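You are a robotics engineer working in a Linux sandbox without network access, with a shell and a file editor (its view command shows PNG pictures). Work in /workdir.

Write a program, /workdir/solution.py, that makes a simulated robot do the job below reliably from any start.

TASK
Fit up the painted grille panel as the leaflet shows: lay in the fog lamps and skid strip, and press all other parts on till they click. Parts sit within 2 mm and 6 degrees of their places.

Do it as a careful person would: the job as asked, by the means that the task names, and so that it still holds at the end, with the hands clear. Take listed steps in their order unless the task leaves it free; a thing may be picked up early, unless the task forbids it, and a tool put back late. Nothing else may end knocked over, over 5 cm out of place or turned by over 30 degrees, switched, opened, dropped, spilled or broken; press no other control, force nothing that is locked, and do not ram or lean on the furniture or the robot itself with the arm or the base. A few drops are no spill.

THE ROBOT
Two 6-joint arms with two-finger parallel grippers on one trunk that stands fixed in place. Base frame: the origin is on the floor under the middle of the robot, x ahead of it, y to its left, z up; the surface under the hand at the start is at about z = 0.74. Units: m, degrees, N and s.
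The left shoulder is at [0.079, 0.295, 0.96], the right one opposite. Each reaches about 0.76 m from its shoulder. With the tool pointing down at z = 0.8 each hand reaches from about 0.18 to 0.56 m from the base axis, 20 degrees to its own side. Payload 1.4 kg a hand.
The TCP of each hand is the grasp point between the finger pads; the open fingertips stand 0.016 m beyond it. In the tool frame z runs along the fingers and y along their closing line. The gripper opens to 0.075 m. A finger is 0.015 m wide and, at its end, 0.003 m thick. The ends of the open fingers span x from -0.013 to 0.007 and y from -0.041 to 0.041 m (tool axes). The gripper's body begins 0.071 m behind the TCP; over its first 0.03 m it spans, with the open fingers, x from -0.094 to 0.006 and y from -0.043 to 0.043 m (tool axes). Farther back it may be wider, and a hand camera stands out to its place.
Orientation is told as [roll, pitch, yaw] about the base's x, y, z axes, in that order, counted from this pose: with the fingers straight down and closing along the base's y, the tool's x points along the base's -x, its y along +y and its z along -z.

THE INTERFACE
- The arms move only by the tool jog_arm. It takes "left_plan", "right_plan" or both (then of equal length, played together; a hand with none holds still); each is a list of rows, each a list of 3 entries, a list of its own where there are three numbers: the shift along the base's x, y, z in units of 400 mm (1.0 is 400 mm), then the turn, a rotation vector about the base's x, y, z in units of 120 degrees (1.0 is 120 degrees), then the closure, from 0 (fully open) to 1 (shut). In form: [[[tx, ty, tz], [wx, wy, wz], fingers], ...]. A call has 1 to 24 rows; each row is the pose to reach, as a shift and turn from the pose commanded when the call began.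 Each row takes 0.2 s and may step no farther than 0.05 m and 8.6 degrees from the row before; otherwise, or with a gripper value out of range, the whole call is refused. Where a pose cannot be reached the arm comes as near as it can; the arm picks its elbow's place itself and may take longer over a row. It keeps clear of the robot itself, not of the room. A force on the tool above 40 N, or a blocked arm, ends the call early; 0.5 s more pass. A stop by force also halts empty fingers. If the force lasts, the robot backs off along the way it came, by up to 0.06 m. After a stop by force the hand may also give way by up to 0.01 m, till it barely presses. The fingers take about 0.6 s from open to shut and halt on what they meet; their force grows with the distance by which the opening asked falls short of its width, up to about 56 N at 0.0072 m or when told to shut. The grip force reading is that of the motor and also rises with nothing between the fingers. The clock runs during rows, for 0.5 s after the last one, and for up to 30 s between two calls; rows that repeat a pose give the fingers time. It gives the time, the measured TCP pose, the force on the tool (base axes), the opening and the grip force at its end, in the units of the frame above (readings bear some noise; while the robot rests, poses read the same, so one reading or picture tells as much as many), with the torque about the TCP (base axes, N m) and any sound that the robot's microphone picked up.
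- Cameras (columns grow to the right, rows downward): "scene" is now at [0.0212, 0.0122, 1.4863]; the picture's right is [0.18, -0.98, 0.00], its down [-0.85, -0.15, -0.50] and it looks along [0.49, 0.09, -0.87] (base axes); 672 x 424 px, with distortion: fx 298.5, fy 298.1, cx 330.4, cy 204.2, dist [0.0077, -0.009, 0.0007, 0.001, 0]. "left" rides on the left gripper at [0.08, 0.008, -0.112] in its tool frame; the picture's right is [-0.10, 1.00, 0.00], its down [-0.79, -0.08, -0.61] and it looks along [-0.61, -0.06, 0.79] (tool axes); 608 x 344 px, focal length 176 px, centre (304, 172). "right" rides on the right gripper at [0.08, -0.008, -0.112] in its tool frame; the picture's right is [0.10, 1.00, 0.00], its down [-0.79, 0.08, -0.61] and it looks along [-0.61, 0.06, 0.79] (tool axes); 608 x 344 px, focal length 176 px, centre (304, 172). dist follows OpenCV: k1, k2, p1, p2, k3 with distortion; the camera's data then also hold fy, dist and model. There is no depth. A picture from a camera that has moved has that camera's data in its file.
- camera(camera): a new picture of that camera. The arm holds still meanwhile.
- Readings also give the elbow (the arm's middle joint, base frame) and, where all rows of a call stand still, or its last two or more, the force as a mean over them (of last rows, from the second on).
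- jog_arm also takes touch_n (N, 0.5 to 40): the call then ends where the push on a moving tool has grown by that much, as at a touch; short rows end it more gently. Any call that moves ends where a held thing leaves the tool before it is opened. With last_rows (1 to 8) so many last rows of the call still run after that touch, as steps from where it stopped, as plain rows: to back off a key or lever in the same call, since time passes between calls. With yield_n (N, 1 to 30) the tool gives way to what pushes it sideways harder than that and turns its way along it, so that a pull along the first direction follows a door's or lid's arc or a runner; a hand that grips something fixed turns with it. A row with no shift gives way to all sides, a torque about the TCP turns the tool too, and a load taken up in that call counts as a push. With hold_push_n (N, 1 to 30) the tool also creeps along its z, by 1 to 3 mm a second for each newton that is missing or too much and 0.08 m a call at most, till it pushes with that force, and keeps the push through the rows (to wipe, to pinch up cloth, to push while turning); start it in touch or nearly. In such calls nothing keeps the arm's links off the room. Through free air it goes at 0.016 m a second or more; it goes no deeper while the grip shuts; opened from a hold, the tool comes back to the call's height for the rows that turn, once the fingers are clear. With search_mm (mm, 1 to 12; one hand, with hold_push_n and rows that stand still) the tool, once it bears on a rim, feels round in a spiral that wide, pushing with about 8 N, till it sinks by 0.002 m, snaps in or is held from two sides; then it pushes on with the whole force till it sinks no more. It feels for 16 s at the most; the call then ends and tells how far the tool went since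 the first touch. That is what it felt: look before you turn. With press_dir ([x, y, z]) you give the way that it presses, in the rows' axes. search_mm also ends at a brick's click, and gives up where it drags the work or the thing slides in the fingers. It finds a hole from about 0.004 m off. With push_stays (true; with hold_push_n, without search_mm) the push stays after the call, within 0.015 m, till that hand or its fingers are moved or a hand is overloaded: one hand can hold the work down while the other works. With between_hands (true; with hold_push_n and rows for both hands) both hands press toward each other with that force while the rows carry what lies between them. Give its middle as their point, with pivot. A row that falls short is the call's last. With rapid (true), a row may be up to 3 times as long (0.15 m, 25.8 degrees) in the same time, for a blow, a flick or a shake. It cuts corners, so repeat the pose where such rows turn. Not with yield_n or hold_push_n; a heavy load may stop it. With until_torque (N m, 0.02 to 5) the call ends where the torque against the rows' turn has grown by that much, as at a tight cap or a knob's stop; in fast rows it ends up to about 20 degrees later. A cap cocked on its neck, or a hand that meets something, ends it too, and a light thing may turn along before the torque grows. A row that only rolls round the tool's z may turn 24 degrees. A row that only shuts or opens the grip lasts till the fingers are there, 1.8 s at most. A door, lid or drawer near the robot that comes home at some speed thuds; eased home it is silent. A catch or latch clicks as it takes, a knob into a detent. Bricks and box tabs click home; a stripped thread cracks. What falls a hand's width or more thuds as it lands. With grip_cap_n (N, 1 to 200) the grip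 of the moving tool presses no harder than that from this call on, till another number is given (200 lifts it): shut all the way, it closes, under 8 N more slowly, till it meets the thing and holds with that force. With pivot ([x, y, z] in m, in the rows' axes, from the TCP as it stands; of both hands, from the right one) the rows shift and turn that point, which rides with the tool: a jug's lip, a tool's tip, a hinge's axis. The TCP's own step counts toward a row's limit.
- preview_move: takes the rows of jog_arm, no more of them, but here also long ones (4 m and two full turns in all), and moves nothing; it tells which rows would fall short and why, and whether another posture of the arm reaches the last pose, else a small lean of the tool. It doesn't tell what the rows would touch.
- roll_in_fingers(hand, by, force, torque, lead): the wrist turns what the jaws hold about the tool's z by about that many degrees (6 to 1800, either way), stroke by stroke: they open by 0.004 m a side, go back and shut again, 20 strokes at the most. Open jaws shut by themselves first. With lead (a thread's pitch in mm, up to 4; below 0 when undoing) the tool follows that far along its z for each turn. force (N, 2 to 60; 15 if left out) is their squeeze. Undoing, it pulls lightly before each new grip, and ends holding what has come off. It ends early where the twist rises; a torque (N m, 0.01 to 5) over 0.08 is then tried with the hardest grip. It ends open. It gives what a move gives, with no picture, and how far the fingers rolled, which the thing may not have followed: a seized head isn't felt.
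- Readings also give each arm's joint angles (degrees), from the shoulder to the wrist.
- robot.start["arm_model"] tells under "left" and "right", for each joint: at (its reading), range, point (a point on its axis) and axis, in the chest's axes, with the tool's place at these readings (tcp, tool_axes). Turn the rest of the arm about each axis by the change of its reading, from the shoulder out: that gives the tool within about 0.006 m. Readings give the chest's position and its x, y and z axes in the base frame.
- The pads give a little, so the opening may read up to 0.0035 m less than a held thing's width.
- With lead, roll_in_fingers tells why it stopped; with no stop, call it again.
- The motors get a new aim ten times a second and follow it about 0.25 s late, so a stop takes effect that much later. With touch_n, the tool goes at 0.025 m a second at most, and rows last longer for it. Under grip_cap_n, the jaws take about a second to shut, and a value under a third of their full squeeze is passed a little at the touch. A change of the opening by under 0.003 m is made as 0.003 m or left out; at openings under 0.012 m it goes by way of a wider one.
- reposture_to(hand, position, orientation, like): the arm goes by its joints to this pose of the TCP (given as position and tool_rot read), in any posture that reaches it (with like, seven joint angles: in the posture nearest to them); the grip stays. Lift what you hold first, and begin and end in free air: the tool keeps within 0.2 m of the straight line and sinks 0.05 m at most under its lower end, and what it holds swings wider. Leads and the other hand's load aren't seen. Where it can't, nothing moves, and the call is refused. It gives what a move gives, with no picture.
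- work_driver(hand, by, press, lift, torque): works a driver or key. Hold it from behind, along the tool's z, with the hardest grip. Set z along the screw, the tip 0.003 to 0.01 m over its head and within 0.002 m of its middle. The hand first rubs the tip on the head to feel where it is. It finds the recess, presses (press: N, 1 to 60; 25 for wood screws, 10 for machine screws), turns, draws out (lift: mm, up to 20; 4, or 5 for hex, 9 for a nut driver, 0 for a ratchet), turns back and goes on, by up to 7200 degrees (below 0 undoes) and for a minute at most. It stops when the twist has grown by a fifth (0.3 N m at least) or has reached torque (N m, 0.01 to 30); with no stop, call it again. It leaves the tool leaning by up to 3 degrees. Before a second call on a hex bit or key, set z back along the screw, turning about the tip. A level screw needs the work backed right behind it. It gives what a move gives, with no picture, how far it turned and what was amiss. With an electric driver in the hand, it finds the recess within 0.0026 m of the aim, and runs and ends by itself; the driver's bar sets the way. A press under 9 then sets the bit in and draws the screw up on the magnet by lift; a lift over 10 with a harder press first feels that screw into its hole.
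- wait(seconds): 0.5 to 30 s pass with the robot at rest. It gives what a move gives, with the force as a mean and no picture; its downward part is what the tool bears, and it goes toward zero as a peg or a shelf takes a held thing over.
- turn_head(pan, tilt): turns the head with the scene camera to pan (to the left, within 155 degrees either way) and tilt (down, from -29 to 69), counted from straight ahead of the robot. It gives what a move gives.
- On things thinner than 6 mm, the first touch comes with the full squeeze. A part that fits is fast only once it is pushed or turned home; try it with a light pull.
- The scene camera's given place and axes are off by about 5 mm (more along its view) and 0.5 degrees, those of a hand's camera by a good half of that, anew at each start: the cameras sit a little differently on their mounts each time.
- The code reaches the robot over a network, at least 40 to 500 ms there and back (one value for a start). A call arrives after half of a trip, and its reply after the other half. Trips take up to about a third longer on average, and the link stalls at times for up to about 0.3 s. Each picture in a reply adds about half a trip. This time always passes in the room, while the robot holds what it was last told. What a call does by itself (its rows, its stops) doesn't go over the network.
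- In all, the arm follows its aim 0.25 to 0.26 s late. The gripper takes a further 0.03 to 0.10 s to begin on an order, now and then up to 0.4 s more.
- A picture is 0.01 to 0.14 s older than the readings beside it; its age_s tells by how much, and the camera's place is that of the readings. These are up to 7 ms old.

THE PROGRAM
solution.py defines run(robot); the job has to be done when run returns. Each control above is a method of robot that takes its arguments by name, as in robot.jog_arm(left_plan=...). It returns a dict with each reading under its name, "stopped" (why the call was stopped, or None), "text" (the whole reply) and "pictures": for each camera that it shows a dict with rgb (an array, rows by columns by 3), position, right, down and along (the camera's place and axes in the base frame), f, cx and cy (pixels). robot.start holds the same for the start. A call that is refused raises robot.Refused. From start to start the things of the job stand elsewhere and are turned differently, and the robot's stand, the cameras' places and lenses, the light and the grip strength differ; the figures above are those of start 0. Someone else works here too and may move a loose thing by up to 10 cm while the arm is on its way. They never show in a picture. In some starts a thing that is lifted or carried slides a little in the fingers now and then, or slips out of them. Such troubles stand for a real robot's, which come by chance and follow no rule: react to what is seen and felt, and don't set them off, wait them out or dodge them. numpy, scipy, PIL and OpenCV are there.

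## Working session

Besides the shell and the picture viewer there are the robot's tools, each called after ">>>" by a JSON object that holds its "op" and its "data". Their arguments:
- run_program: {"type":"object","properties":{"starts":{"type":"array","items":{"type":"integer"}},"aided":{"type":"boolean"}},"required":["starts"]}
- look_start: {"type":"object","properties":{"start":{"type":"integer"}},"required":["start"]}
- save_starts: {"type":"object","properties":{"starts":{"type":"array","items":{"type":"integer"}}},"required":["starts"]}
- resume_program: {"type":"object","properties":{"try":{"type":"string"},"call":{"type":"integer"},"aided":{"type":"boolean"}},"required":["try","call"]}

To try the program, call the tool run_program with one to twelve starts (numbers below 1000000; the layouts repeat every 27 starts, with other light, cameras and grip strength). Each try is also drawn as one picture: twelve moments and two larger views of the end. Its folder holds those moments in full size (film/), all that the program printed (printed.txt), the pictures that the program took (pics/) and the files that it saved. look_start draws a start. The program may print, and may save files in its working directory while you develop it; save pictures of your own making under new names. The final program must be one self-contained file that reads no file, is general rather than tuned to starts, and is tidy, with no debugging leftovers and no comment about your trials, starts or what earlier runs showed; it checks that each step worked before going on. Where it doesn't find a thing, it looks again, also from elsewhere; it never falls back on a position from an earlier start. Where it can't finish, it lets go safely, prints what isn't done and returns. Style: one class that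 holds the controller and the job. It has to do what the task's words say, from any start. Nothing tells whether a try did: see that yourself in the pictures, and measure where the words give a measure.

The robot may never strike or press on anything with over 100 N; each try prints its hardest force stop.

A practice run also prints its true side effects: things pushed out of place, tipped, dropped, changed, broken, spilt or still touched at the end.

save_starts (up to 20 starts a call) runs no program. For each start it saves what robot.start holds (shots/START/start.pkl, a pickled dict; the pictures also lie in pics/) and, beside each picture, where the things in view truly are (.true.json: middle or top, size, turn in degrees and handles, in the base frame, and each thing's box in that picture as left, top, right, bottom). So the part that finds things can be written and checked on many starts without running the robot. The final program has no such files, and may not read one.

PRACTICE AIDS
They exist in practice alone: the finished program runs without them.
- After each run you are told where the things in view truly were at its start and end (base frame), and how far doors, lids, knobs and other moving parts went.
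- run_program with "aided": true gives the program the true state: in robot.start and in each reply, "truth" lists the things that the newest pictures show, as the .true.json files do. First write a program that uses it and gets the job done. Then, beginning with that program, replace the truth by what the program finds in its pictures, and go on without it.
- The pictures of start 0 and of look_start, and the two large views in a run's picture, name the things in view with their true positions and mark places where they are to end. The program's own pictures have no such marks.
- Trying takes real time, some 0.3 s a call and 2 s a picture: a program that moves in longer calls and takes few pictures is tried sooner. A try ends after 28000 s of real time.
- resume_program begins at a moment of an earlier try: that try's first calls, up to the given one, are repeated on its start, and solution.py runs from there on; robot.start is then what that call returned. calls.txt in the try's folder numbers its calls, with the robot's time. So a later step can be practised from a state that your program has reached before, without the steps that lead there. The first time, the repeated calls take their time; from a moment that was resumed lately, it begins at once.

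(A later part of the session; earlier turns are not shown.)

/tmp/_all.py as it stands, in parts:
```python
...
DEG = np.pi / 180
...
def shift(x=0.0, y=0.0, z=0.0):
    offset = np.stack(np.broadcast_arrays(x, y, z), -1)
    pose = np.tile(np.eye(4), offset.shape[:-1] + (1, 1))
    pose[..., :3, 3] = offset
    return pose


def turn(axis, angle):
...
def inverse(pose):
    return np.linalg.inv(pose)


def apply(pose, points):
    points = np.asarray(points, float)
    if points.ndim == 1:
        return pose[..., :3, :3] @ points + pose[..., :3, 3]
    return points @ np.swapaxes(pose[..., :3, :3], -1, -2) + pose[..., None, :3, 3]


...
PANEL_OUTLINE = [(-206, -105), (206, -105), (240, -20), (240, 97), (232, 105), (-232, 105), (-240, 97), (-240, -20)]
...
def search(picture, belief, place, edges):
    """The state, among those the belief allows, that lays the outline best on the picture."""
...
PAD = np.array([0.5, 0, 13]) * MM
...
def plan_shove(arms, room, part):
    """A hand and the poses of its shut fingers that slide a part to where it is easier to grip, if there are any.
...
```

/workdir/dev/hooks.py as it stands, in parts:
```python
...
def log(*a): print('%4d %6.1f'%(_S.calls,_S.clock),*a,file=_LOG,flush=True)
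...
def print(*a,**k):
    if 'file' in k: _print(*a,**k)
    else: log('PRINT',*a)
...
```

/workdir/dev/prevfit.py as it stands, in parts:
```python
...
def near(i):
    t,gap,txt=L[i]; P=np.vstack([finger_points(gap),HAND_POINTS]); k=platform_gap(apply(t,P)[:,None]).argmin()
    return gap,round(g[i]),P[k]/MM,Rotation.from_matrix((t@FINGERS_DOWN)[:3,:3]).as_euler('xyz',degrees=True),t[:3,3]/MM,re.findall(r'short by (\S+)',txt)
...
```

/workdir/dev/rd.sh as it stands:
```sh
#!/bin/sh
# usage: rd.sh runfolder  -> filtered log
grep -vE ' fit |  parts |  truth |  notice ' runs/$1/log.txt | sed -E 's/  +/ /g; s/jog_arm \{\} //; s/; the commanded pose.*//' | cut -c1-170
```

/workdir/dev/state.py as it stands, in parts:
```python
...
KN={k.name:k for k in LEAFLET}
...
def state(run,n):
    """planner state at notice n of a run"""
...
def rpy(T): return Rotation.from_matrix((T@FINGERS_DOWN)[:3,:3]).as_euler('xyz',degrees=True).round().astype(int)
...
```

```bash
cd /workdir && cat > dev/stripdips.py <<'E'
import glob,re,sys
import numpy as np
for f in sorted(glob.glob('runs/0[23]*/**/log.txt',recursive=True)):
    if int(f.split('/')[1][:3])<21: continue
    L=open(f).read().split('\n'); on=False; out=[]
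    for l in L:
        if 'PLAN ' in l: on='PLAN strip' in l and 'seat' in l
        if on:
            m=re.search(r'#\d+ at \[([^\]]*)\].*true-ref \[([^\]]*)\]',l)
            if m:
                a=np.array(m[1].split(),float); t=np.array(m[2].split(),float)
                if a[2]<12: out.append('(%.1f %.1f %.1f y%.1f|%.0f)'%(a[0],a[1],a[2],a[5],t[2]))
            if 'inserted' in l: out.append('OK')
    if len(out)>6 or any(abs(float(o.split()[1]))>3 for o in out[1:] if o!='OK'): print(f.split('/')[1],' '.join(out))
E
python3 dev/stripdips.py | cut -c1-420
```

```text
021_start68 (-2.6 0.6 5.2 y0.1|6) (1.0 -0.3 -0.4 y0.0|-0) (1.0 -0.2 -0.4 y-0.1|-0) (-3.4 1.1 7.7 y0.9|9) (0.8 -0.2 -0.5 y-0.1|-0) (2.5 0.1 0.9 y0.2|2) (16.0 -0.4 1.3 y0.1|2) (-0.5 2.6 9.2 y1.2|9) (3.8 1.2 -0.4 y0.1|-0) (0.1 -0.4 -0.6 y0.1|-0) (0.9 -0.1 -0.5 y-0.2|-0) (-3.5 1.8 8.1 y1.1|10) (0.9 0.0 -0.6 y-0.2|-0) (-0.1 2.1 2.9 y0.0|3) (-0.9 -0.4 2.8 y-1.0|3) (-2.9 0.2 2.8 y-0.3|3) (-1.2 -3.4 2.8 y-0.7|3) (3.0 -0.9 2.
023_start170 (-1.6 1.5 5.2 y-0.0|5) (-1.6 -0.3 0.5 y0.1|2) (-1.0 -10.7 0.4 y-0.7|-0) (-1.3 0.9 1.4 y0.2|-0) OK
023_start171 (-0.1 2.4 6.1 y0.0|6) (-2.6 -6.2 2.2 y-0.4|3) (18.7 -4.7 2.0 y0.3|3) (-0.5 -0.5 10.3 y1.5|10) (16.8 -6.2 2.1 y-0.4|3) (2.8 -0.4 1.1 y0.2|2) (-0.6 1.7 5.5 y0.9|5) (-1.4 1.2 1.9 y-0.1|-0) OK
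023_start178 (-0.9 0.0 7.4 y-0.1|8) (0.4 -4.6 1.7 y0.1|3) (0.3 -4.3 1.6 y0.5|3) (13.0 -1.5 1.4 y-0.2|3) (0.1 -0.5 1.8 y0.4|3) (0.4 0.1 -0.5 y-0.0|-0) (-0.5 0.9 1.1 y-0.3|-0) (-0.8 1.1 1.0 y0.3|-0) OK
027_start191 (-1.2 1.4 6.5 y0.0|7) (2.4 -0.4 0.9 y-0.0|2) (-1.0 0.8 5.0 y0.4|5) (3.0 1.6 1.5 y-0.1|2) (-0.8 0.7 6.2 y0.4|7) (0.4 -0.5 -0.5 y-0.1|-0) (0.6 0.1 0.9 y-0.3|2) (-0.8 2.0 6.6 y0.7|6) (-0.8 1.6 6.3 y0.5|6) OK
027_start199 (-1.7 1.2 5.9 y-0.2|6) (3.6 -4.7 2.0 y0.4|3) (0.1 -4.3 1.5 y0.7|3) (0.5 -4.2 2.1 y-0.3|3) (0.1 -4.2 2.1 y-0.2|3) (0.4 -5.1 1.7 y0.1|3) (0.5 -4.2 1.9 y-0.4|3) (-2.4 -2.8 1.3 y0.8|3) (0.8 -2.1 0.6 y1.0|3) OK
027_start210 (-1.0 1.3 7.1 y-0.0|6) (0.7 -0.5 2.2 y0.1|2) (17.3 -0.6 2.5 y0.1|2) (-0.5 -0.0 1.1 y0.7|-0) (0.0 0.2 1.0 y-0.3|-0) (-0.4 0.3 1.4 y-0.3|-0) OK
027_start211 (-2.2 1.3 6.1 y-0.1|7) (0.3 0.4 -1.1 y0.1|-0) (3.3 -0.3 -1.1 y-0.5|-0) (-0.3 0.3 0.9 y1.0|2) (3.5 -0.4 -1.5 y-0.7|-0) (1.7 -4.6 1.6 y0.1|3) (17.4 -7.4 1.7 y-0.5|3) (-0.1 -0.0 4.1 y2.2|5) (20.6 -5.3 1.8 y-0.2|3) (2.8 0.3 0.0 y0.1|2) (-0.4 0.9 2.2 y0.8|3) (4.4 -0.2 -1.7 y-0.5|-0) (-0.0 0.4 1.0 y0.9|2) (-0.7 -4.5 1.3 y-0.1|3) (-13.0 -3.5 1.7 y0.3|3) (20.8 -5.4 1.2 y-0.4|3) (-0.2 -2.4 1.9 y1.5|3) (4.4 -0.4 -
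027_start212 (-2.4 2.1 7.5 y-0.0|6) (0.8 -0.3 1.9 y0.1|2) (19.6 -0.4 1.9 y0.1|2) (-0.9 0.7 2.9 y0.6|2) (0.4 -0.7 -0.5 y-0.1|-0) (0.2 -0.7 -0.3 y-0.0|-0) OK
028_start200 (-7.8 0.9 6.5 y-0.3|8) (-2.2 -0.2 6.3 y-0.1|8) (0.3 1.3 2.0 y-0.1|3) (20.8 -0.9 -0.4 y-0.2|2) (-0.3 2.2 7.2 y1.2|8) (1.7 -1.2 -1.3 y-0.2|-0) (1.1 -0.2 0.6 y-0.1|2) OK
028_start205 (0.3 1.7 7.8 y0.2|7) (0.1 -3.5 1.8 y0.1|3) (0.4 -3.6 1.3 y0.3|3) (0.4 -3.6 1.9 y-0.4|3) (0.0 -3.6 2.1 y-0.3|3) OK
028_start220 (-2.7 1.5 4.7 y-0.4|5) (1.1 -6.5 1.8 y-0.1|3) (1.3 -6.4 1.7 y-0.8|3) (-1.6 -1.9 5.9 y1.7|7) (0.0 -2.2 2.2 y1.7|3) OK
028_start229 (1.1 1.6 7.2 y0.2|8) (1.0 -7.7 1.7 y0.1|3) (0.5 -4.9 1.3 y1.1|3) (14.7 1.0 2.6 y-0.2|2) (0.4 -0.2 -0.9 y0.5|-0) (1.0 -5.7 1.4 y-0.0|3) (0.5 -3.5 0.9 y1.0|3) (20.0 -2.3 1.1 y-0.4|3) (0.4 -0.5 0.9 y0.6|3) (1.1 -4.9 0.8 y-0.0|3) (0.4 -2.8 0.3 y1.0|3) (18.2 -1.2 1.8 y-0.2|3) (0.3 -0.1 -0.5 y0.4|1) (1.0 -6.1 1.0 y0.0|3) (0.4 -4.7 0.8 y0.8|3) (17.3 -1.8 1.7 y-0.2|3) (0.3 -1.5 0.5 y0.8|3) (0.9 -4.2 0.2 y-0.1|3)
030_start1014 (0.4 2.0 6.7 y0.2|7) (-0.9 -5.5 1.9 y0.1|3) (-16.1 -5.9 2.0 y0.4|3) (0.3 -4.7 2.0 y-0.9|3) (0.3 -1.8 0.6 y0.8|3) (0.7 -2.0 0.3 y0.7|3) OK
030_start1025 (-0.2 0.9 7.0 y0.2|8) (-0.1 -0.5 -0.6 y-0.1|-0) (0.9 -0.4 1.7 y-0.1|3) (-3.1 -0.1 5.6 y0.4|7) (0.8 -0.3 1.5 y-0.1|3) (-3.0 -0.6 0.7 y-0.0|2) (0.8 -0.4 1.7 y-0.1|3) (-3.0 -0.4 5.7 y0.3|7) (0.7 -0.3 2.1 y-0.1|3) (-1.7 -5.2 2.3 y-0.1|3) (0.6 -4.4 2.7 y-1.0|4) (-0.1 -0.6 6.5 y0.7|7) (0.3 -1.4 5.4 y0.4|6) OK
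033_start1023 (-3.8 2.8 5.6 y-0.3|6) (2.3 -3.7 2.4 y0.4|3) (0.2 -1.0 6.4 y1.3|7) (25.7 -3.4 0.9 y0.1|3) (1.0 -0.5 7.1 y1.7|9) (3.2 -3.9 2.3 y0.2|3) (0.1 -0.1 6.0 y1.3|7) (24.4 -5.3 2.4 y-0.1|3) (0.5 -2.4 7.3 y1.4|8) (1.1 -3.9 2.1 y0.1|3) (0.3 -1.1 6.4 y1.3|7) (25.9 -2.9 2.1 y0.1|3) (0.3 -1.6 7.5 y1.4|8) (1.2 -5.0 2.0 y0.3|3) (0.1 -1.8 5.9 y1.4|7) (27.0 -4.5 2.2 y-0.1|3) (0.5 -1.4 6.9 y1.5|8) (4.1 0.4 1.4 y-0.2|2) (-0
033_start1024 (-0.7 2.2 6.2 y0.0|7) (0.5 -6.1 1.8 y-0.1|3) (-2.3 -7.2 2.1 y0.4|3) (0.8 -4.4 1.4 y-0.9|3) (-0.0 -4.3 1.4 y-0.8|3) OK
033_start1031 (-2.0 3.4 4.9 y-0.1|6) (1.0 -4.8 2.0 y0.4|3) (-1.1 -2.3 5.5 y1.7|6) (1.2 -4.7 1.6 y-0.8|3) (1.0 -4.7 1.6 y-0.8|3) OK
033_start1037 (-7.4 0.2 8.3 y-0.6|8) (-2.7 1.7 3.1 y0.1|4) (-0.1 -0.6 -0.9 y0.1|-0) (1.1 -0.5 -0.7 y-0.2|-0) (-0.6 3.4 11.1 y1.4|11) (0.1 1.9 6.0 y0.9|6) OK
033_start1038 (-1.3 1.8 4.4 y0.1|4) (1.3 -6.0 2.7 y0.2|3) (-0.0 -4.1 2.2 y0.9|3) (0.3 -3.8 2.8 y-0.0|3) (-0.1 -3.8 2.8 y0.1|3) OK
```

```bash
cd /workdir && cat dev/rs.sh; dev/rs.sh 033_start1026 | cut -c1-230 | head -50
```

```text
#!/bin/sh
# usage: rs.sh runfolder -> only troubles, with the plan they belong to
/workdir/dev/rd.sh $1 | sed -E 's/Trouble: //; s/stopped in row [0-9]+ \((left|right) hand\): //; s/the (left|right) arm was held up //; s/\(the readings.*//' | awk '/PLAN/{p=$0; sub(/^ *[0-9]+ [0-9.]+ PLAN /,"",p); sub(/ true-ref.*/,"",p)} /picked|inserted| press |LOOKROUND|SURVEY| sight /{s=$3" "$4} /PLAN/{s="plan"} /#[0-9]+ at /{s="at "$3} /PRINT/{sub(/PRINT /,""); print $0" <"s"> "p; p=""} /LOOKROUND|END|Error|pop|thud/{print}' | cut -c1-210
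 117 356.3 the fingers don't get round the shortest chrome slat. <sight #32> s1 left cost 227 at [361.5 166.5] [ 0 0 -86] -> [ 0 0 -7] w12 STOP [406.2 412.1] #29
 152 468.1 LOOKROUND shortest chrome slat
 183 597.7 no shortest chrome slat is in sight. <LOOKROUND shortest> s1 left cost 227 at [358.5 190.5] [ 0 -4 -86] -> [ 0 -4 20] w12 STOP [392.2 421.2] #36
 188 609.1 LOOKROUND shortest chrome slat
 221 736.5 no shortest chrome slat is in sight. <LOOKROUND shortest> 
 227 750.8 LOOKROUND shortest chrome slat
 258 864.5 no shortest chrome slat is in sight. <LOOKROUND shortest> 
 264 882.4 LOOKROUND shortest chrome slat
 295 1004.4 no shortest chrome slat is in sight. <LOOKROUND shortest> 
 301 1020.0 LOOKROUND shortest chrome slat
 331 1143.2 no shortest chrome slat is in sight. <LOOKROUND shortest> 
 337 1159.3 LOOKROUND longest chrome slat
 384 1275.6 LOOKROUND long chrome slat
 434 1394.3 LOOKROUND short chrome slat
 494 1545.9 LOOKROUND shortest chrome slat
 527 1668.6 no shortest chrome slat is in sight. <LOOKROUND shortest> s2 right cost 23 at [ 402. -177.] [ 0 -36 7] -> [ 0 -36 96] w12 seat #125
 534 1688.3 LOOKROUND shortest chrome slat
 565 1807.5 no shortest chrome slat is in sight. <LOOKROUND shortest> 
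 571 1823.2 LOOKROUND shortest chrome slat
 599 1926.0 no shortest chrome slat is in sight. <LOOKROUND shortest> 
 605 1940.9 LOOKROUND shortest chrome slat
 634 2047.4 no shortest chrome slat is in sight. <LOOKROUND shortest> 
 640 2063.8 LOOKROUND shortest chrome slat
 667 2165.1 no shortest chrome slat is in sight. <LOOKROUND shortest> 
 672 2176.6 LOOKROUND shortest chrome slat
 704 2297.9 no shortest chrome slat is in sight. <LOOKROUND shortest> 
 706 2303.1 Not done: shortest chrome slat, fog lamp, fog lamp, lamp ring, lamp ring, running lamp, running lamp, parking sensor, parking sensor, towing eye cover,  <LOOKROUND shortest> 
 709 2310.1 END fitted 3 clicks 3 fails 20 real 1789 cpu 476
```

```bash
cd /workdir && cat src/e_finding.py; cat dev/pics.py; cat dev/moves.py; cat dev/state.py
```

```text
# Finding things. A picture is laid out on the map, and shapes are matched against what differs from the table.

SMALLEST_PATCH = 80 * MM**2 / MAP_CELL**2
UNSEEN_EVIDENCE = np.float32(-0.05)


def patches_of(mask):
    """The cells of each connected patch that is large enough to matter."""
    _, labels, sizes, _ = cv2.connectedComponentsWithStats(np.uint8(mask))
    return [np.argwhere(labels == label) for label in range(1, len(sizes)) if sizes[label, 4] > SMALLEST_PATCH]


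def mask_of(cells):
    mask = np.zeros(MAP_SIZE, bool)
    mask[tuple(cells.T)] = True
    return mask


def hull_of(patches):
    hull = np.zeros(MAP_SIZE, np.uint8)
    cv2.fillConvexPoly(hull, cv2.convexHull(np.int32(np.vstack(patches)[:, ::-1])), 1)
    return hull > 0


def lay_out(picture, bodies):
    """How much each cell of the map speaks for each colour (1) or for bare table (-1), where the table is in sight.

    bodies: what is known to hide the table, the panel first.
    """
    points = apply(inverse(picture.pose), MAP_POINTS)
    pixels = project(picture, points)
    flat = (np.indices(picture.rgb.shape[1::-1]).T[::2, ::2] - picture.middle) / picture.focal
    rays = unit(np.dstack([flat, np.ones(flat.shape[:2])]))
    hidden = np.isfinite(cast(moved(inverse(picture.pose), bodies), rays.reshape(-1, 3))[0]).reshape(rays.shape[:2])
    steep = norm(points) < 1.8 * (picture.pose[2, 3] - TABLE_Z)
    seen = steep & in_frame(picture, pixels) & ~grown(sample(np.float32(hidden), pixels / 2) > 0.3, 3 * MM)
    view = sample(picture.rgb, pixels)
    light = view.mean(-1)
    warmth = (view[..., 0] - view[..., 2]) / (view[..., 0] + view[..., 2] + 20)
    wood = ~grown(~seen | (warmth < 0.2) | (light < 60), 7 * MM)
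    stretches, panel = patches_of(wood), np.column_stack(map_cells(apply(bodies[0][1], PANEL.corners)))
    table = hull_of([panel] + [cells for cells in stretches if len(cells) > 0.06 * max(map(len, stretches))])
    scanned, seen = seen, seen & table
    if wood.any():
        light, warmth = light / np.median(light[wood]), warmth / np.median(warmth[wood])
    present = np.clip(np.maximum((0.55 - warmth) / 0.2, (0.62 - 0.25 * warmth - light) / 0.12), -1, 1)
    blue, dark, pale = np.clip([-4 * warmth - 0.4, (0.7 - light) / 0.3, (light - 0.7) / 0.3], 0, 1)
    fits = [np.full(MAP_SIZE, 0.3), 1.5 * dark - 0.5 - 0.5 * blue, 1.3 * np.maximum(blue, 0.7 * pale) - 0.3,
            1 - 0.8 * dark - blue, 2 * pale - 1 - blue, 0.9 - blue]
    evidence = np.float32([np.where(present > 0, present * fit, present) for fit in fits])
    evidence[BLACK] = np.maximum(evidence[BLACK], np.clip((0.56 - light) / 0.2, -1, 0.4) - blue)
    evidence[CHROME] = np.maximum(evidence[CHROME], cv2.dilate(evidence[CHROME], np.ones((3, 3))) - 0.6)
    return SimpleNamespace(evidence=np.where(seen, evidence, UNSEEN_EVIDENCE), seen=seen, scanned=scanned, table=table,
                           present=~grown(~grown(seen & (present > 0), 2 * MM), 2 * MM), light=light,
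                           picture=picture, eye=picture.pose[:3, 3])


def score_of(match):
    return match.score


def match_shape(view, evidence, cells, kind, tilt, yaw):
    """The best place among some cells for a part that lies in this way, with how well it explains them."""
    pose = lying(kind, *MAP_POINTS[tuple((cells.min(0) + cells.max(0)) // 2)][:2], yaw, tilt)
    solids, fallen = [apply(pose, solid) - view.eye for solid in kind.shape.solids], tilt in kind.falls
    colours = np.where(fallen & (kind.shape.colours == WOOD), BLUE, kind.shape.colours)
    shadows = [(view.eye[:2] + s[:, :2] * (TABLE_Z - view.eye[2]) / s[:, 2:] - MAP_CORNER) / MAP_CELL for s in solids]
    corner = np.floor(np.vstack(shadows).min(0)).astype(int)
    template = np.full(np.int32(np.vstack(shadows).max(0) - corner + 2), 255, np.uint8)
    for index in np.argsort([-norm(solid.mean(0)) for solid in solids]):
        corners = shadows[index] - corner - 0.5 * unit(shadows[index] - shadows[index].mean(0))
        cv2.fillConvexPoly(template, cv2.convexHull(np.int32(16 * corners[:, ::-1])), int(colours[index]), shift=4)
    extent = np.ptp(cells, axis=0)
    play = np.minimum(np.maximum(extent, template.shape - extent) // 2, 80) + 8
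    window = np.ix_(*(np.arange(corner[k] - play[k], corner[k] + play[k] + template.shape[k]) % MAP_SIZE[k] for k in (0, 1)))
    scores = sum(cv2.matchTemplate(evidence[colour][window], np.float32(template == colour), cv2.TM_CCORR) for colour in set(colours))
    offset = np.unravel_index(scores.argmax(), scores.shape) - play
    covered = (np.argwhere(template < 255) + corner + offset) % MAP_SIZE
    seen = view.seen[tuple(covered.T)]
    return SimpleNamespace(kind=kind, tilt=tilt, yaw=yaw, fallen=fallen, pose=shift(*offset * MAP_CELL) @ pose, covered=covered,
                           score=scores.max() * (0.9 * seen.mean() if fallen else 1),
                           quality=scores.max() / ((seen & (template[template < 255] != WOOD)).sum() + 10))


def outline_shown(picture, match):
    """How well a picture bears out the outline of a match."""
    fit = trace(picture, new_belief([2 * MM, 2 * MM, MM, 0, 0, 6 * DEG]),
                lambda states: inverse(picture.pose) @ nudged(match.pose, middle(match), states), [(match.kind.shape, shift())], [])
    return fit.share * fit.length


def match_patch(view, cells, kinds):
    """For each kind of part, its best match with a patch of cells or some of it; the best of these comes first."""
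    evidence = np.where(view.seen & ~grown(mask_of(cells), 4 * MM), np.float32(-1), view.evidence)
    evidence[WOOD] = np.maximum(evidence[WOOD], 0)
    angles = np.arange(0, 180, 0.5) * DEG
    across = np.column_stack([-np.sin(angles), np.cos(angles)]) @ cells.T
    direction = angles[np.argmax([np.square(np.convolve(np.bincount(np.int32(4 * (row - row.min()))), np.ones(12))).sum()
                                  for row in across])]
    matches = []
    for kind in [kind for kind in kinds if kind.width * max(kind.width, kind.length) < 6 * len(cells) * MAP_CELL**2]:
        ways = []
        for tilt in [*kind.tilts, *kind.falls]:
            yaws = np.arange(0, 360, 20) if tilt else np.arange(0, 180, 15) if 0 < kind.length < 0.1 else [0]
            rough = max((match_shape(view, evidence, cells, kind, tilt, direction + yaw * DEG) for yaw in yaws), key=score_of)
            yaws = rough.yaw + np.arange(-4, 5) * 0.8 * MM / kind.shape.radius
            ways.append(max((match_shape(view, evidence, cells, kind, tilt, yaw) for yaw in yaws), key=score_of))
        usual = [way for way in ways if way.quality > 0.5 and not way.fallen] or ways[:1]
        usual = max(usual, key=lambda way: len(usual) > 1 and outline_shown(view.picture, way))
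        matches.append(max([usual, *ways[len(kind.tilts):]], key=score_of))
    return sorted(matches, key=score_of, reverse=True)


def set_aside_bulky(view):
    """The cells that bulky things take up. They count as unseen from here on; what only borders on them doesn't."""
    bulky = np.zeros(MAP_SIZE, bool)
    for cells in patches_of(view.present):
        area, sides = len(cells) * MAP_CELL**2, np.multiply(cv2.minAreaRect(np.int32(cells))[1], MAP_CELL)
        if area > min(max(0.006, 0.6 * sides.prod(), 0.045 * sides.max()), 0.03):
            core = ~grown(~mask_of(cells), 0.03)
            body = mask_of(cells) & grown(core, 0.043 if core.any() else np.inf)
            # A smaller patch may be just the label of a carton that has the colour of the table.
            bulky |= cv2.dilate(np.uint8(body), np.ones((15, 75) if area < 0.02 else (1, 1))) > 0
            view.seen &= ~body
    view.present &= ~bulky
    view.evidence[:, ~view.seen] = UNSEEN_EVIDENCE
    return bulky


def find_things(view, kinds):
    """The sightings on the table, each a list of what it may be."""
    sightings, solid = [], ~grown(view.evidence[WOOD] <= 0, 2.5 * MM)
    bridged = view.present | grown(view.present, 0.025) & ~view.seen
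    patches = [cells[view.present[tuple(cells.T)]] for cells in patches_of(bridged)]
    while patches:
        cells = patches.pop()
        likely = len(cells) > SMALLEST_PATCH and solid[tuple(cells.T)].any() and reach_to(MAP_POINTS[tuple(cells.T)]).min() < LONGEST_REACH
        matches = match_patch(view, cells, kinds) if likely else []
        if matches and matches[0].quality > 0.3:
            best = matches[0]
            taken = grown(hull_of([best.covered]), 4 * MM)
            rest = mask_of(cells) & ~taken
            if len(cells) - rest.sum() > 0.8 * SMALLEST_PATCH:
                round_it = grown(taken, 3 * MM) & ~taken
                whole = view.seen[taken | grown(mask_of(cells), 4 * MM) & grown(taken, 0.025)].mean() > 0.985
                merit = best.quality - view.evidence[:, round_it][1:].max(0).mean()
                for match in matches:
                    match.whole, match.eye, match.worth = whole, view.eye, merit - 0.35 + 3 * (match.score / best.score - 1)
                sightings.append(matches)
                patches += patches_of(rest)
    return sightings


def identify(sightings, kinds):
    """The parts that the sightings most likely are, given that each entry of kinds is there once."""
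    worths = [[max([0] + [match.worth for match in matches if match.kind is kind]) for kind in kinds] for matches in sightings]
    pairs = zip(*linear_sum_assignment(np.reshape(worths, (len(sightings), len(kinds))), maximize=True))
    return [match for row, column in pairs for match in sightings[row]
            if match.kind is kinds[column] and match.worth == worths[row][column]]


def without(things, unwanted):
    return [thing for thing in things if not any(thing is other for other in unwanted)]


def others_than(sightings, parts):
    return [matches for matches in sightings if len(without(matches, parts)) == len(matches)]


def of_kind(parts, kind):
    return [part for part in parts if part.kind is kind]


def bodies_of(parts):
    return [(part.kind.shape, part.pose) for part in parts]


def middle(part):
    return apply(part.pose, part.kind.shape.centre)


def nearest(parts, other):
    return min(parts, key=lambda part: norm(middle(part) - middle(other)))


def overlap(part, other):
    """Whether two sightings are of the same thing."""
    first, second = (apply(p.pose, p.kind.shape.centre + np.outer(np.linspace(-0.3, 0.3, 15), [p.kind.length, 0, 0]))
                     for p in (part, other))
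    return norm(first[:, None, :2] - second[:, :2]).min() < 0.008 + 0.3 * (part.kind.width + other.kind.width)


def merge_sightings(known, found, view):
    """What is known after a new view. Of two sightings of a thing, the fuller or else the closer one counts."""
    def rank(match):
        return match.whole, match.eye[2] < 1.3 if match.whole else match.score

    def gone(match):
        on_it, round_it = (map_cells(apply(match.pose, scale * match.kind.shape.points)) for scale in (1, 1.3))
        return view.seen[round_it].all() and view.present[on_it].mean() < 0.4 and not any(overlap(new[0], match) for new in found)

    better = [new for new in found if not any(overlap(new[0], old[0]) and rank(old[0]) > rank(new[0]) for old in known)]
    return better + [old for old in known if not gone(old[0]) and not any(overlap(new[0], old[0]) for new in better)]


def find_block(view):
    """The wooden block, which shows only by its four holes, as a list of bodies."""
    grain = cv2.blur(np.abs(view.light - cv2.blur(view.light, (21, 21))), (21, 21))
    spots = cv2.morphologyEx(view.light, cv2.MORPH_BLACKHAT, np.ones((9, 9))) - 4 * grain
    spots = cv2.dilate(spots * view.seen, np.ones((3, 3)))
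    matches = []
    for yaw in np.arange(0, 90, 3) * DEG:
        holes = np.zeros((49, 49), np.uint8)
        holes[tuple(np.int32(24.5 + 32 * MM / MAP_CELL * turn("z", yaw + np.arange(45, 360, 90) * DEG)[:, :2, 0].T))] = 1
        _, score, _, (column, row) = cv2.minMaxLoc(cv2.erode(spots, holes))
        matches.append((score, yaw, row, column))
    score, yaw, row, column = max(matches)
    top = MAP_POINTS[row, column] + (view.eye - MAP_POINTS[row, column]) * BLOCK.height / (view.eye[2] - TABLE_Z)
    return [(BLOCK.shape, lying(BLOCK, *top[:2], yaw, 0.0))] if score > 0.02 else []
import sys,cv2,numpy as np,os
# usage: pics.py run:n[,n] ...
ims=[]; C=int(os.environ.get('C',2)); Z=float(os.environ.get('Z',1))
for a in sys.argv[1:]:
    r,ns=a.split(':')
    for n in map(int,ns.split(',')):
        im=cv2.imread('/workdir/runs/%s/i%03d.jpg'%(r,n))
        if os.environ.get('B'): x0,y0,x1,y1=map(int,os.environ['B'].split(',')); im=im[y0:y1,x0:x1]
        im=cv2.resize(im,None,fx=Z,fy=Z,interpolation=cv2.INTER_CUBIC if Z>1 else cv2.INTER_AREA); cv2.putText(im,'%s #%d'%(r[9:],n),(3,14),0,.5,(0,255,255),1,cv2.LINE_AA); ims.append(im)
h,w=max(i.shape[0] for i in ims),max(i.shape[1] for i in ims)
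ims=[cv2.copyMakeBorder(i,0,h-i.shape[0],0,w-i.shape[1],0) for i in ims]; ims+=[0*ims[0]]*(-len(ims)%C)
os.system('rm -f /workdir/v/a.png'); cv2.imwrite('/workdir/v/a.png',np.vstack([np.hstack(ims[i:i+C]) for i in range(0,len(ims),C)]))
import pickle,sys,numpy as np
R=pickle.load(open('/workdir/runs/%s/rec.pkl'%sys.argv[1],'rb')); known=[]
for r in R:
    if r['what']!='pic': continue
    for t in r['truth']:
        if any(w in t['name'] for w in sys.argv[2:]) and t['centre'][2]<.76:
            m=[k for k in known if k[0]==t['name'] and np.linalg.norm(np.subtract(k[1],t['centre']))<.004 and abs(k[2]-t['tilt'])<15]
            if m: m[0][4]=(r['n'],r['call'])
            else: known.append([t['name'],t['centre'],t['tilt'],(r['n'],r['call']),None,t['yaw']])
for k in known: print(k)
exec(open('/workdir/dev/phead.py').read())
KN={k.name:k for k in LEAFLET}
def recpic(run,R,n):
    r=next(r for r in R if r['what']=='pic' and r['n']==n)
    return read_picture(dict(r['data'],rgb=cv2.imread(f'/workdir/runs/{run}/i{n:03d}.jpg')[...,::-1]))
def state(run,n):
    """planner state at notice n of a run"""
    R=pickle.load(open(f'/workdir/runs/{run}/rec.pkl','rb')); N=[r for r in R if r['what']=='notice']
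    pic=recpic(run,R,N[0]['n']); pic.pose=N[0]['pose']; v=lay_out(pic,[(PANEL,N[0]['panel']),(PLATFORM,shift())]); bulky=set_aside_bulky(v)
    r=[r for r in N if r['n']<=n][-1]; parts=[SimpleNamespace(kind=KN[k],pose=p,fitted=f,tilt=t,fallen=t in KN[k].falls) for k,p,f,t in r['parts']]
    s=SimpleNamespace(R=R,panel=r['panel'],parts=parts,blocks=find_block(v),ground=np.float32((TABLE_Z+.25)*bulky),table=~grown(~v.table,.02),arms=arms())
    s.room=lambda q=None:make_room([(PANEL,s.panel)]+s.blocks+bodies_of(without(parts,[q])),s.ground,s.table,[])
    s.near=lambda x,y:min([p for p in parts if not p.fitted],key=lambda p:norm(p.pose[:2,3]-[x,y]))
    return s
def rpy(T): return Rotation.from_matrix((T@FINGERS_DOWN)[:3,:3]).as_euler('xyz',degrees=True).round().astype(int)
def tell(pl): print('cost %.0f'%pl.cost,pl.arm.name,rpy(pl.part.pose@pl.approach),'->',rpy(pl.end@pl.grip),'w%.0f'%(pl.width/MM),'seat' if pl.seat is not None else pl.end[:2,3])
```

```bash
cd /workdir && grep -v " fit " runs/033_start1026/log.txt | awk '$1<=160' | cut -c1-260 | tail -42; python3 dev/moves.py 033_start1026 shortest; python3 dev/pics.py 033_start1026:1,29,36,38
```

```text
   5   14.3   notice #1 rivet(0.66,-0.35)w1.1 sens(0.62,0.16)w1.2 radar(0.62,0.06)p0.9 cam(0.58,-0.16)w0.9 ring(0.54,0.39)p1.2 sens(0.47,-0.26)w1.2 run(0.45,0.57)w1.1 fog(0.41,0.50)w1.1 s1(0.37,0.07)p0.2 ring(0.38,0.35)p1.1 rivet(0.36,-0.42)w1.2 s3(0.32,-0.05)
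   5   14.3 SURVEY #1 {} extra 0 block 1
   5   14.3   parts rivet(0.66,-0.35)w1.1 sens(0.62,0.16)w1.2 radar(0.62,0.06)p0.9 cam(0.58,-0.16)w0.9 ring(0.54,0.39)p1.2 sens(0.47,-0.26)w1.2 run(0.45,0.57)w1.1 fog(0.41,0.50)w1.1 s1(0.37,0.07)p0.2 ring(0.38,0.35)p1.1 rivet(0.36,-0.42)w1.2 s3(0.32,-0.05)w0.9
   5   14.3   truth fog(0.410,0.502,0.758)t0 fog(0.271,0.518,0.758)t0 strip(0.457,-0.327,0.746)t0 s4(0.283,0.222,0.747)t0 s3(0.324,-0.047,0.747)t0 s2(0.401,-0.177,0.747)t0 s1(0.367,0.075,0.747)t0 ring(0.545,0.390,0.749)t0 ring(0.384,0.355,0.749)t0 run(0.443,0.
  39  111.5   notice #14 s1(0.75,-0.03)p0.5 sens(0.62,0.16)w1.5 radar(0.62,0.06)w0.9 | extra sens/77(0.73,0.02)p-0.4
  41  118.3   notice #15  | extra 
  43  124.5   notice #16 sens(0.62,0.16)w1.5 radar(0.62,0.06)w0.9 | extra strip(0.85,-0.06)p0.3
  46  135.5   notice #17 s1(0.37,0.08)p0.6 s3(0.32,-0.05)w1.2 rivet(0.29,-0.14)w1.5 | extra 
  46  135.5 PLAN s1 left cost 228 at [367.5  75. ] [  0   0 -85] -> [ 0  0 73] w12 STOP [248.1 353.7] #17 true-ref [-0.5 -0.   0. ] yaw 96 tilt 0
  56  168.1   notice #19 ring(0.38,0.35)p1.2 s1(0.37,0.10)p0.5 s3(0.32,-0.04)w1.1 rivet(0.29,-0.14)w1.3 rivet(0.28,-0.06)w1.4 | extra 
  58  174.8   notice #20 s1(0.37,0.10)p0.6 | extra 
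  58  174.8 PLAN s1 left cost 228 at [366.  96.] [  0   0 -86] -> [ 0  0 22] w12 STOP [355.9 412.4] #20 true-ref [-1.  2.  0.] yaw 95 tilt 0
  68  206.7   notice #22 s1(0.36,0.13)p0.6 s3(0.32,-0.04)w1.2 rivet(0.29,-0.14)w1.4 s4(0.29,0.22)w1.2 rivet(0.28,-0.06)w1.3 | extra 
  73  229.8   notice #23 s1(0.36,0.12)p0.5 rivet(0.29,-0.14)w1.3 s4(0.29,0.22)w1.2 rivet(0.28,-0.06)w1.2 run(0.24,0.17)w1.0 | extra 
  73  229.8 PLAN s1 left cost 163 at [364.5 124.5] [ 10   2 -87] -> [10  2 31] w11 STOP [303.8 391.5] #23 true-ref [-1.5  1.5  0. ] yaw 93 tilt 0
  86  277.5   notice #25 ring(0.38,0.35)p1.1 s1(0.36,0.15)p0.3 | extra 
  88  283.8   notice #26 s1(0.36,0.15)p0.5 | extra 
  88  283.8 PLAN s1 left cost 164 at [361.5 148.5] [  8   1 -87] -> [ 8  1 23] w11 STOP [410.9 426.5] #26 true-ref [-0.5 -1.5  0. ] yaw 93 tilt 0
  97  312.6   notice #28 s1(0.36,0.17)p0.6 s4(0.29,0.22)w1.1 rivet(0.28,-0.06)w1.3 | extra 
  99  320.8   notice #29 s1(0.36,0.17)p0.5 | extra 
  99  320.8 PLAN s1 left cost 227 at [361.5 166.5] [  0   0 -86] -> [ 0  0 -7] w12 STOP [406.2 412.1] #29 true-ref [-1.5 -0.5  0. ] yaw 94 tilt 0
 102  331.1   sight #30 [-1.6  1.6 37.5 -0.2 -0.2  0.5] true-ref [-1.7 -1.8  0. ] yaw 94 tilt 0
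 104  336.1   felt 30.3 False
 106  338.0   sight #31 [-0.2  1.7 35.  -0.3 -0.3  0. ] true-ref [-1.7 -1.7 -0. ] yaw 94 tilt 0
 112  348.0   felt 30.0 False
 114  349.7   sight #32 [ 0.4  2.3 36.3 -0.1 -0.3  0.1] true-ref [-1.7 -1.4 -0. ] yaw 94 tilt 0
 116  354.6   felt 30.1 False
 117  356.3 PRINT Trouble: the fingers don't get round the shortest chrome slat.
 121  366.9   notice #33 s1(0.36,0.17)p0.6 | extra 
 121  366.9 PLAN s1 left cost 228 at [361.5 165. ] [  0  -4 -86] -> [ 0 -4 26] w12 STOP [354. 413.] #33 true-ref [-1.5  1.   0. ] yaw 94 tilt 0
 132  403.0   notice #35 s1(0.36,0.19)p0.5 | extra 
 134  410.4   notice #36 s1(0.36,0.19)p0.6 | extra 
 134  410.4 PLAN s1 left cost 227 at [358.5 190.5] [  0  -4 -86] -> [ 0 -4 20] w12 STOP [392.2 421.2] #36 true-ref [-0.5  0.5  0. ] yaw 94 tilt 0
 145  445.7   notice #38  | extra 
 148  457.2   notice #39  | extra cam(0.73,0.01)p0.2
 152  468.1   notice #40 rivet(0.66,-0.35)w1.1 cam(0.58,-0.16)w0.9 ring(0.54,0.39)p1.2 sens(0.46,-0.26)w1.2 run(0.45,0.57)w1.1 fog(0.41,0.50)w1.1 rivet(0.36,-0.42)w1.3 s2(0.40,-0.18)w0.8 strip(0.46,-0.33)w1.2 tow(0.27,-0.24)w0.9 fog(0.27,0.52)w1.1 | extra 
 152  468.1 SURVEY #40 {'s1': -1} extra 1 block 1
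 152  468.1   parts rivet(0.66,-0.35)w1.1 cam(0.58,-0.16)w0.9 ring(0.54,0.39)p1.2 sens(0.46,-0.26)w1.2 run(0.45,0.57)w1.1 fog(0.41,0.50)w1.1 rivet(0.36,-0.42)w1.3 s2(0.40,-0.18)w0.8 strip(0.46,-0.33)w1.2 tow(0.27,-0.24)w0.9 fog(0.27,0.52)w1.1 s4(0.29,0.22)w1.1
 152  468.1   truth fog(0.410,0.502,0.758)t0 fog(0.271,0.518,0.758)t0 strip(0.457,-0.327,0.746)t0 s4(0.283,0.222,0.747)t0 s3(0.324,-0.047,0.747)t0 s2(0.401,-0.177,0.747)t0 s1(0.357,0.206,0.747)t0 ring(0.545,0.390,0.749)t0 ring(0.384,0.355,0.749)t0 run(0.443,0.
 152  468.1 LOOKROUND shortest chrome slat
 155  483.9   notice #41 s3(0.32,-0.05)w1.1 rivet(0.29,-0.14)w1.4 s4(0.28,0.22)w1.2 rivet(0.28,-0.06)w1.4 run(0.24,0.17)w0.9 | extra 
 158  495.3   notice #42 fog(0.27,0.52)w1.2 | extra 
['shortest chrome slat', [0.367, 0.075, 0.747], 0, (1, 5), (18, 49), 96.0]
['shortest chrome slat', [0.365, 0.098, 0.747], 0, (19, 56), (21, 61), 95.0]
['shortest chrome slat', [0.363, 0.126, 0.747], 0, (22, 68), (24, 79), 93.0]
['shortest chrome slat', [0.361, 0.147, 0.747], 0, (25, 86), (27, 91), 93.0]
['shortest chrome slat', [0.36, 0.166, 0.747], 0, (28, 97), (34, 125), 94.0]
['shortest chrome slat', [0.358, 0.191, 0.747], 0, (35, 132), (37, 138), 94.0]
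['shortest chrome slat', [0.357, 0.206, 0.747], 0, (38, 145), (202, 709), 95.0]
```

View /workdir/v/a.png

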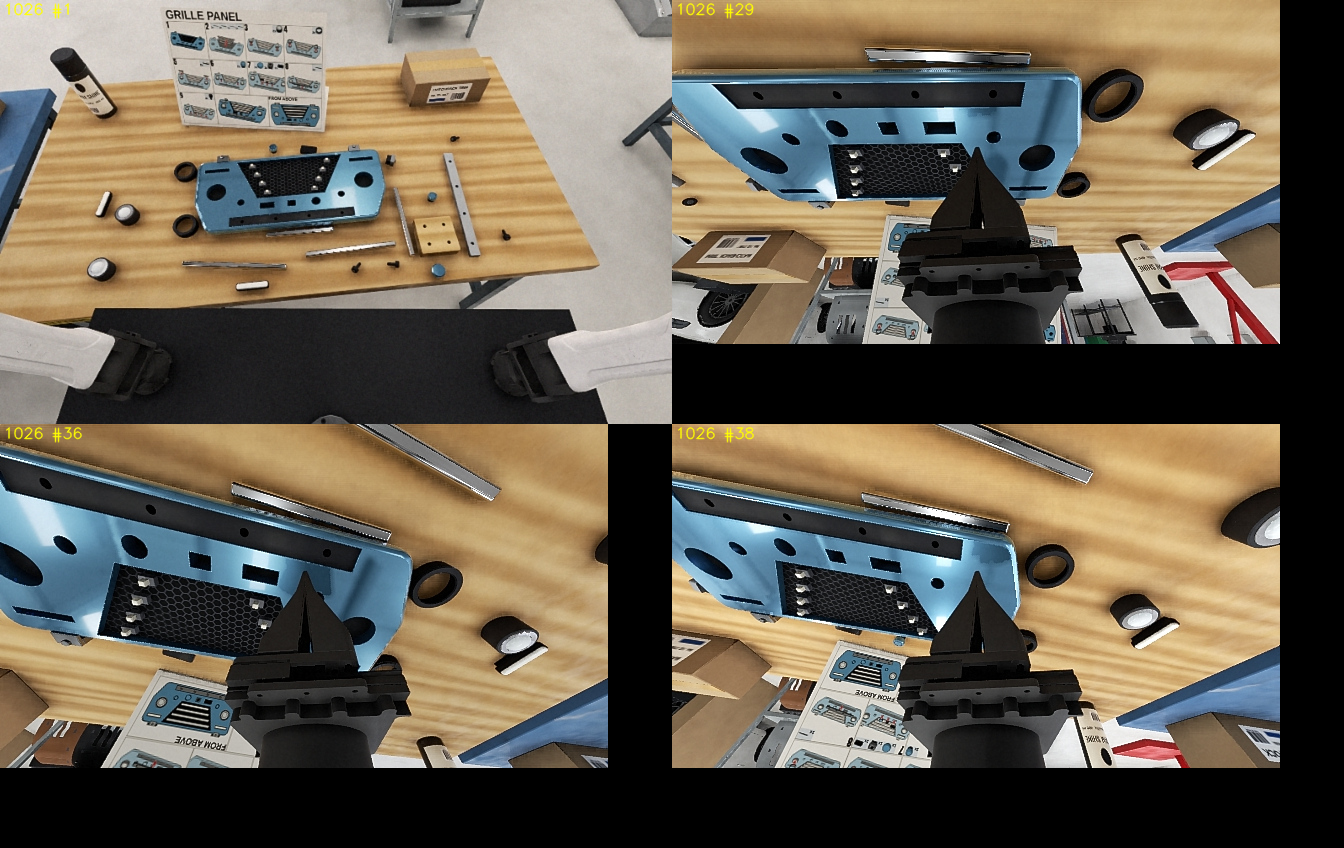

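```bash
cd /workdir && cat dev/phead.py; cat > dev/t_shove.py <<'E'
exec(open('/workdir/dev/state.py').read())
import sys
run=sys.argv[1]; x,y=map(float,sys.argv[3].split(','))
for n in map(int,sys.argv[2].split(',')):
    s=state(run,n); p=s.near(x,y); room=s.room(p)
    ends=apply(inverse(s.panel)@p.pose,[(-p.kind.length/2,0,0),(p.kind.length/2,0,0)])*1e3
    print(n,p.kind.name,'ends in panel',ends[:,:2].round(1).tolist())
    r=plan_shove(s.arms,room,p)
    if r:
        a,route=r; print('  ',a.name,rpy(route[0]),[apply(inverse(s.panel)@t,PAD).round(4)*1e3 for t in route])
E
OMP_NUM_THREADS=1 timeout 500 python3 dev/t_shove.py 033_start1026 17,20,23,26,33,36 0.365,0.12; grep -l "start0\|start27\|start54" /dev/null; for r in $(ls runs | awk -F'start' '{ if ($2%27==0) print $0}' | tail -8); do echo $r $(grep -c "PLAN s1" runs/$r/log.txt 2>/dev/null) $(grep "END" runs/$r/log.txt 2>/dev/null); done
```

```text
exec(open('/workdir/dev/plantest.py').read().split("if __name__=='__main__':\n  A=arms")[0].replace("exec(open('/workdir/dev/dettest.py').read())","exec(open('/workdir/dev/dettest.py').read().split('if __name__')[0])"))
17 shortest chrome slat ends in panel [[95.2, -114.2], [-66.8, -113.3]]
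   left [  5  -1 -86] [array([ 107.9, -114.3,  -25.5]), array([ 100.2, -114.3,  -25.5]), array([  62.8, -128.4,  -25.5])]
20 shortest chrome slat ends in panel [[74.1, -115.1], [-87.8, -111.2]]
   left [  1   3 -87] [array([  87.9, -115.4,  -28. ]), array([  79.1, -115.2,  -28. ]), array([  10.5, -128.7,  -28. ])]
23 shortest chrome slat ends in panel [[45.6, -116.0], [-116.2, -107.5]]
   left [  2  -1 -92] [array([  57.5, -116.6,  -27.4]), array([  50.5, -116.3,  -27.4]), array([ -15.8, -138.6,  -27.4])]
26 shortest chrome slat ends in panel [[21.4, -115.8], [-140.4, -108.9]]
   left [  2  -1 -88] [array([  33.4, -116.3,  -27.4]), array([  26.4, -116. ,  -27.4]), array([ -39.7, -139. ,  -27.4])]
33 shortest chrome slat ends in panel [[5.0, -113.4], [-156.9, -107.9]]
   left [  7   1 -85] [array([  20.8, -113.9,  -26.9]), array([  10. , -113.5,  -26.9]), array([ -55.9, -137.2,  -26.9])]
36 shortest chrome slat ends in panel [[-20.7, -113.8], [-182.6, -108.3]]
   left [  2  -1 -82] [array([  -8.8, -114.2,  -25.9]), array([ -15.7, -113.9,  -25.9]), array([ -82.6, -134.4,  -25.9])]
005_start0
006_start0
013_start0 0 359 855.2 END real 582 cpu 65
019_start27 6 311 645.7 END fitted 3 clicks 3 fails 6 real 418 cpu 50
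020_start54 3 845 1644.9 END fitted 20 clicks 17 fails 2 real 1363 cpu 86
023_start162 2 916 1923.6 END fitted 20 clicks 17 fails 3 real 1643 cpu 84
028_start216 9 975 2111.5 END fitted 20 clicks 17 fails 10 real 1649 cpu 174
033_start1026 7 709 2310.1 END fitted 3 clicks 3 fails 20 real 1789 cpu 476
```

```bash
cd /workdir; python3 dev/moves.py 028_start216 shortest; grep "PLAN s1\|PRINT" runs/028_start216/log.txt | cut -c1-170 | head -14; cat > dev/slatgap.py <<'E'
exec(open('/workdir/dev/state.py').read())
import glob
for f in sorted(glob.glob('/workdir/runs/0[23]*/rec.pkl')):
    run=f.split('/')[3]
    try: R=pickle.load(open(f,'rb'))
    except Exception: continue
    N=[r for r in R if r['what']=='notice']; P=[r for r in R if r['what']=='pic']
    if not N or not P[0]['truth']: continue
    for t in P[0]['truth']:
        if t['name'] in KN and KN[t['name']].length>.1 and t['centre'][2]<.76:
            k=KN[t['name']]; T=inverse(N[0]['panel'])@shift(*t['centre'])@turn('z',t['yaw']*DEG)
            e=apply(T,[(s*(k.length/2-.025),0,0) for s in (-1,1)])[:,:2]*1e3
            d=[-cv2.pointPolygonTest(np.float32(PANEL_OUTLINE),tuple(map(float,p)),True)-5.5 for p in e]
            if max(d)<22: print(run,int(run.split('start')[1])%27,t['name'],np.round(d,1),e.round().tolist())
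E
OMP_NUM_THREADS=1 timeout 550 python3 dev/slatgap.py
```

```text
['shortest chrome slat', [0.367, 0.075, 0.747], 0, (1, 6), (19, 52), 96.0]
['shortest chrome slat', [0.363, 0.109, 0.747], 0, (20, 60), (24, 75), 95.0]
['shortest chrome slat', [0.362, 0.13, 0.747], 0, (25, 82), (27, 87), 95.0]
['shortest chrome slat', [0.361, 0.155, 0.747], 0, (28, 95), (30, 100), 94.0]
['shortest chrome slat', [0.358, 0.185, 0.747], 0, (31, 107), (37, 134), 94.0]
['shortest chrome slat', [0.356, 0.205, 0.747], 0, (38, 142), (40, 148), 94.0]
['shortest chrome slat', [0.354, 0.229, 0.747], 0, (41, 155), (44, 164), 94.0]
['shortest chrome slat', [0.588, 0.464, 0.747], 0, (46, 177), (76, 313), 139.0]
  49  144.9 PLAN s1 left cost 228 at [370.5  78. ] [  0   0 -84] -> [ 0  0 22] w12 STOP [355.9 412.4] #18 true-ref [-3.5 -3.   0. ] yaw 96 tilt 0
  72  225.0 PLAN s1 left cost 228 at [366.  115.5] [  0   0 -85] -> [ 0  0 39] w12 STOP [297.8 431.1] #23 true-ref [-3.  -6.5  0. ] yaw 95 tilt 0
  84  262.3 PLAN s1 left cost 227 at [366. 135.] [  0   0 -85] -> [ 0  0 11] w12 STOP [344.3 416.7] #26 true-ref [-4. -5.  0.] yaw 95 tilt 0
  97  304.1 PLAN s1 left cost 227 at [364.5 157.5] [  0   0 -85] -> [ 0  0 26] w12 STOP [354. 413.] #29 true-ref [-3.5 -2.5  0. ] yaw 94 tilt 0
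 109  344.8 PLAN s1 left cost 227 at [360. 189.] [  0   0 -86] -> [ 0  0 17] w12 STOP [362.6 427.1] #32 true-ref [-2. -4.  0.] yaw 94 tilt 0
 126  377.1 PRINT Trouble: the fingers don't get round the shortest chrome slat.
 130  387.7 PLAN s1 left cost 227 at [360.  190.5] [ 0  4 94] -> [0 4 7] w12 STOP [389.4 426.6] #36 true-ref [-2.  -5.5  0. ] yaw 94 tilt 0
 144  431.8 PLAN s1 left cost 226 at [358.5 210. ] [ 0  0 94] -> [ 0  0 -6] w12 STOP [396.3 415.8] #39 true-ref [-2.5 -5.   0. ] yaw 94 tilt 0
 157  474.0 PLAN s1 left cost 143 at [357.  232.5] [ 0 11 94] -> [  0  11 141] w11 STOP [592.2 469.9] #42 true-ref [-3.  -3.5  0. ] yaw 94 tilt 0
 300  768.3 PLAN s1 left cost 7 at [588. 471.] [  0 -24 -41] -> [  0 -24 -84] w12 seat #73 true-ref [-0. -7.  0.] yaw 139 tilt 0
020_start54 0 shortest chrome slat [ 0.2 -0.5] [[73.0, -111.0], [-39.0, -110.0]]
020_start57 3 shortest chrome slat [11.4  6.6] [[-127.0, -122.0], [-15.0, -117.0]]
020_start66 12 shortest chrome slat [ 5.2 -6.8] [[-121.0, -116.0], [-10.0, -104.0]]
020_start76 22 long chrome slat [3.3 7.4] [[56.0, -114.0], [-108.0, -118.0]]
020_start78 24 long chrome slat [-5.3 19.7] [[-22.0, -105.0], [141.0, -130.0]]
020_start78 24 shortest chrome slat [12.9 -5.1] [[-202.0, -123.0], [-91.0, -105.0]]
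022_start103 22 long chrome slat [-1.7  3.5] [[58.0, -109.0], [-106.0, -114.0]]
022_start138 3 shortest chrome slat [21.6 17.3] [[-119.0, -132.0], [-7.0, -128.0]]
022_start84 3 shortest chrome slat [17.2 11.8] [[-120.0, -128.0], [-8.0, -122.0]]
023_start162 0 shortest chrome slat [4.2 4.7] [[71.0, -115.0], [-41.0, -115.0]]
023_start165 3 shortest chrome slat [16.1 11.8] [[-124.0, -127.0], [-12.0, -122.0]]
023_start174 12 shortest chrome slat [15.5  1.3] [[-130.0, -126.0], [-19.0, -112.0]]
023_start184 22 long chrome slat [5.  9.5] [[55.0, -116.0], [-109.0, -120.0]]
023_start185 23 long chrome slat [ 8.7 20.4] [[254.0, 100.0], [250.0, -63.0]]
027_start201 12 shortest chrome slat [15.9  2.4] [[-129.0, -126.0], [-18.0, -113.0]]
027_start210 21 long chrome slat [-3.5 21.3] [[61.0, -107.0], [224.0, -125.0]]
027_start210 21 shortest chrome slat [15.8 16.5] [[-125.0, -126.0], [-13.0, -127.0]]
027_start211 22 long chrome slat [1.1 4.7] [[57.0, -112.0], [-107.0, -115.0]]
027_start212 23 long chrome slat [3.3 4. ] [[239.0, 110.0], [237.0, -54.0]]
028_start201 12 shortest chrome slat [15.9  2.4] [[-129.0, -126.0], [-18.0, -113.0]]
028_start216 0 shortest chrome slat [7.2 6.4] [[75.0, -118.0], [-37.0, -117.0]]
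028_start219 3 shortest chrome slat [21.8 16. ] [[-124.0, -132.0], [-12.0, -127.0]]
030_start1020 21 long chrome slat [-3.  19.8] [[55.0, -108.0], [218.0, -127.0]]
030_start1020 21 shortest chrome slat [14.5 16.4] [[-131.0, -125.0], [-19.0, -127.0]]
030_start1021 22 long chrome slat [6.2 9.5] [[60.0, -117.0], [-104.0, -120.0]]
030_start1022 23 long chrome slat [0.6 9.1] [[241.0, 104.0], [240.0, -60.0]]
033_start1026 0 shortest chrome slat [3.6 4. ] [[70.0, -114.0], [-42.0, -114.0]]
033_start1029 3 shortest chrome slat [12.4  7.9] [[-120.0, -123.0], [-8.0, -118.0]]
033_start1038 12 shortest chrome slat [11.7 -1.3] [[-126.0, -122.0], [-15.0, -109.0]]
033_start1048 22 long chrome slat [6.  9.7] [[60.0, -117.0], [-104.0, -120.0]]
```

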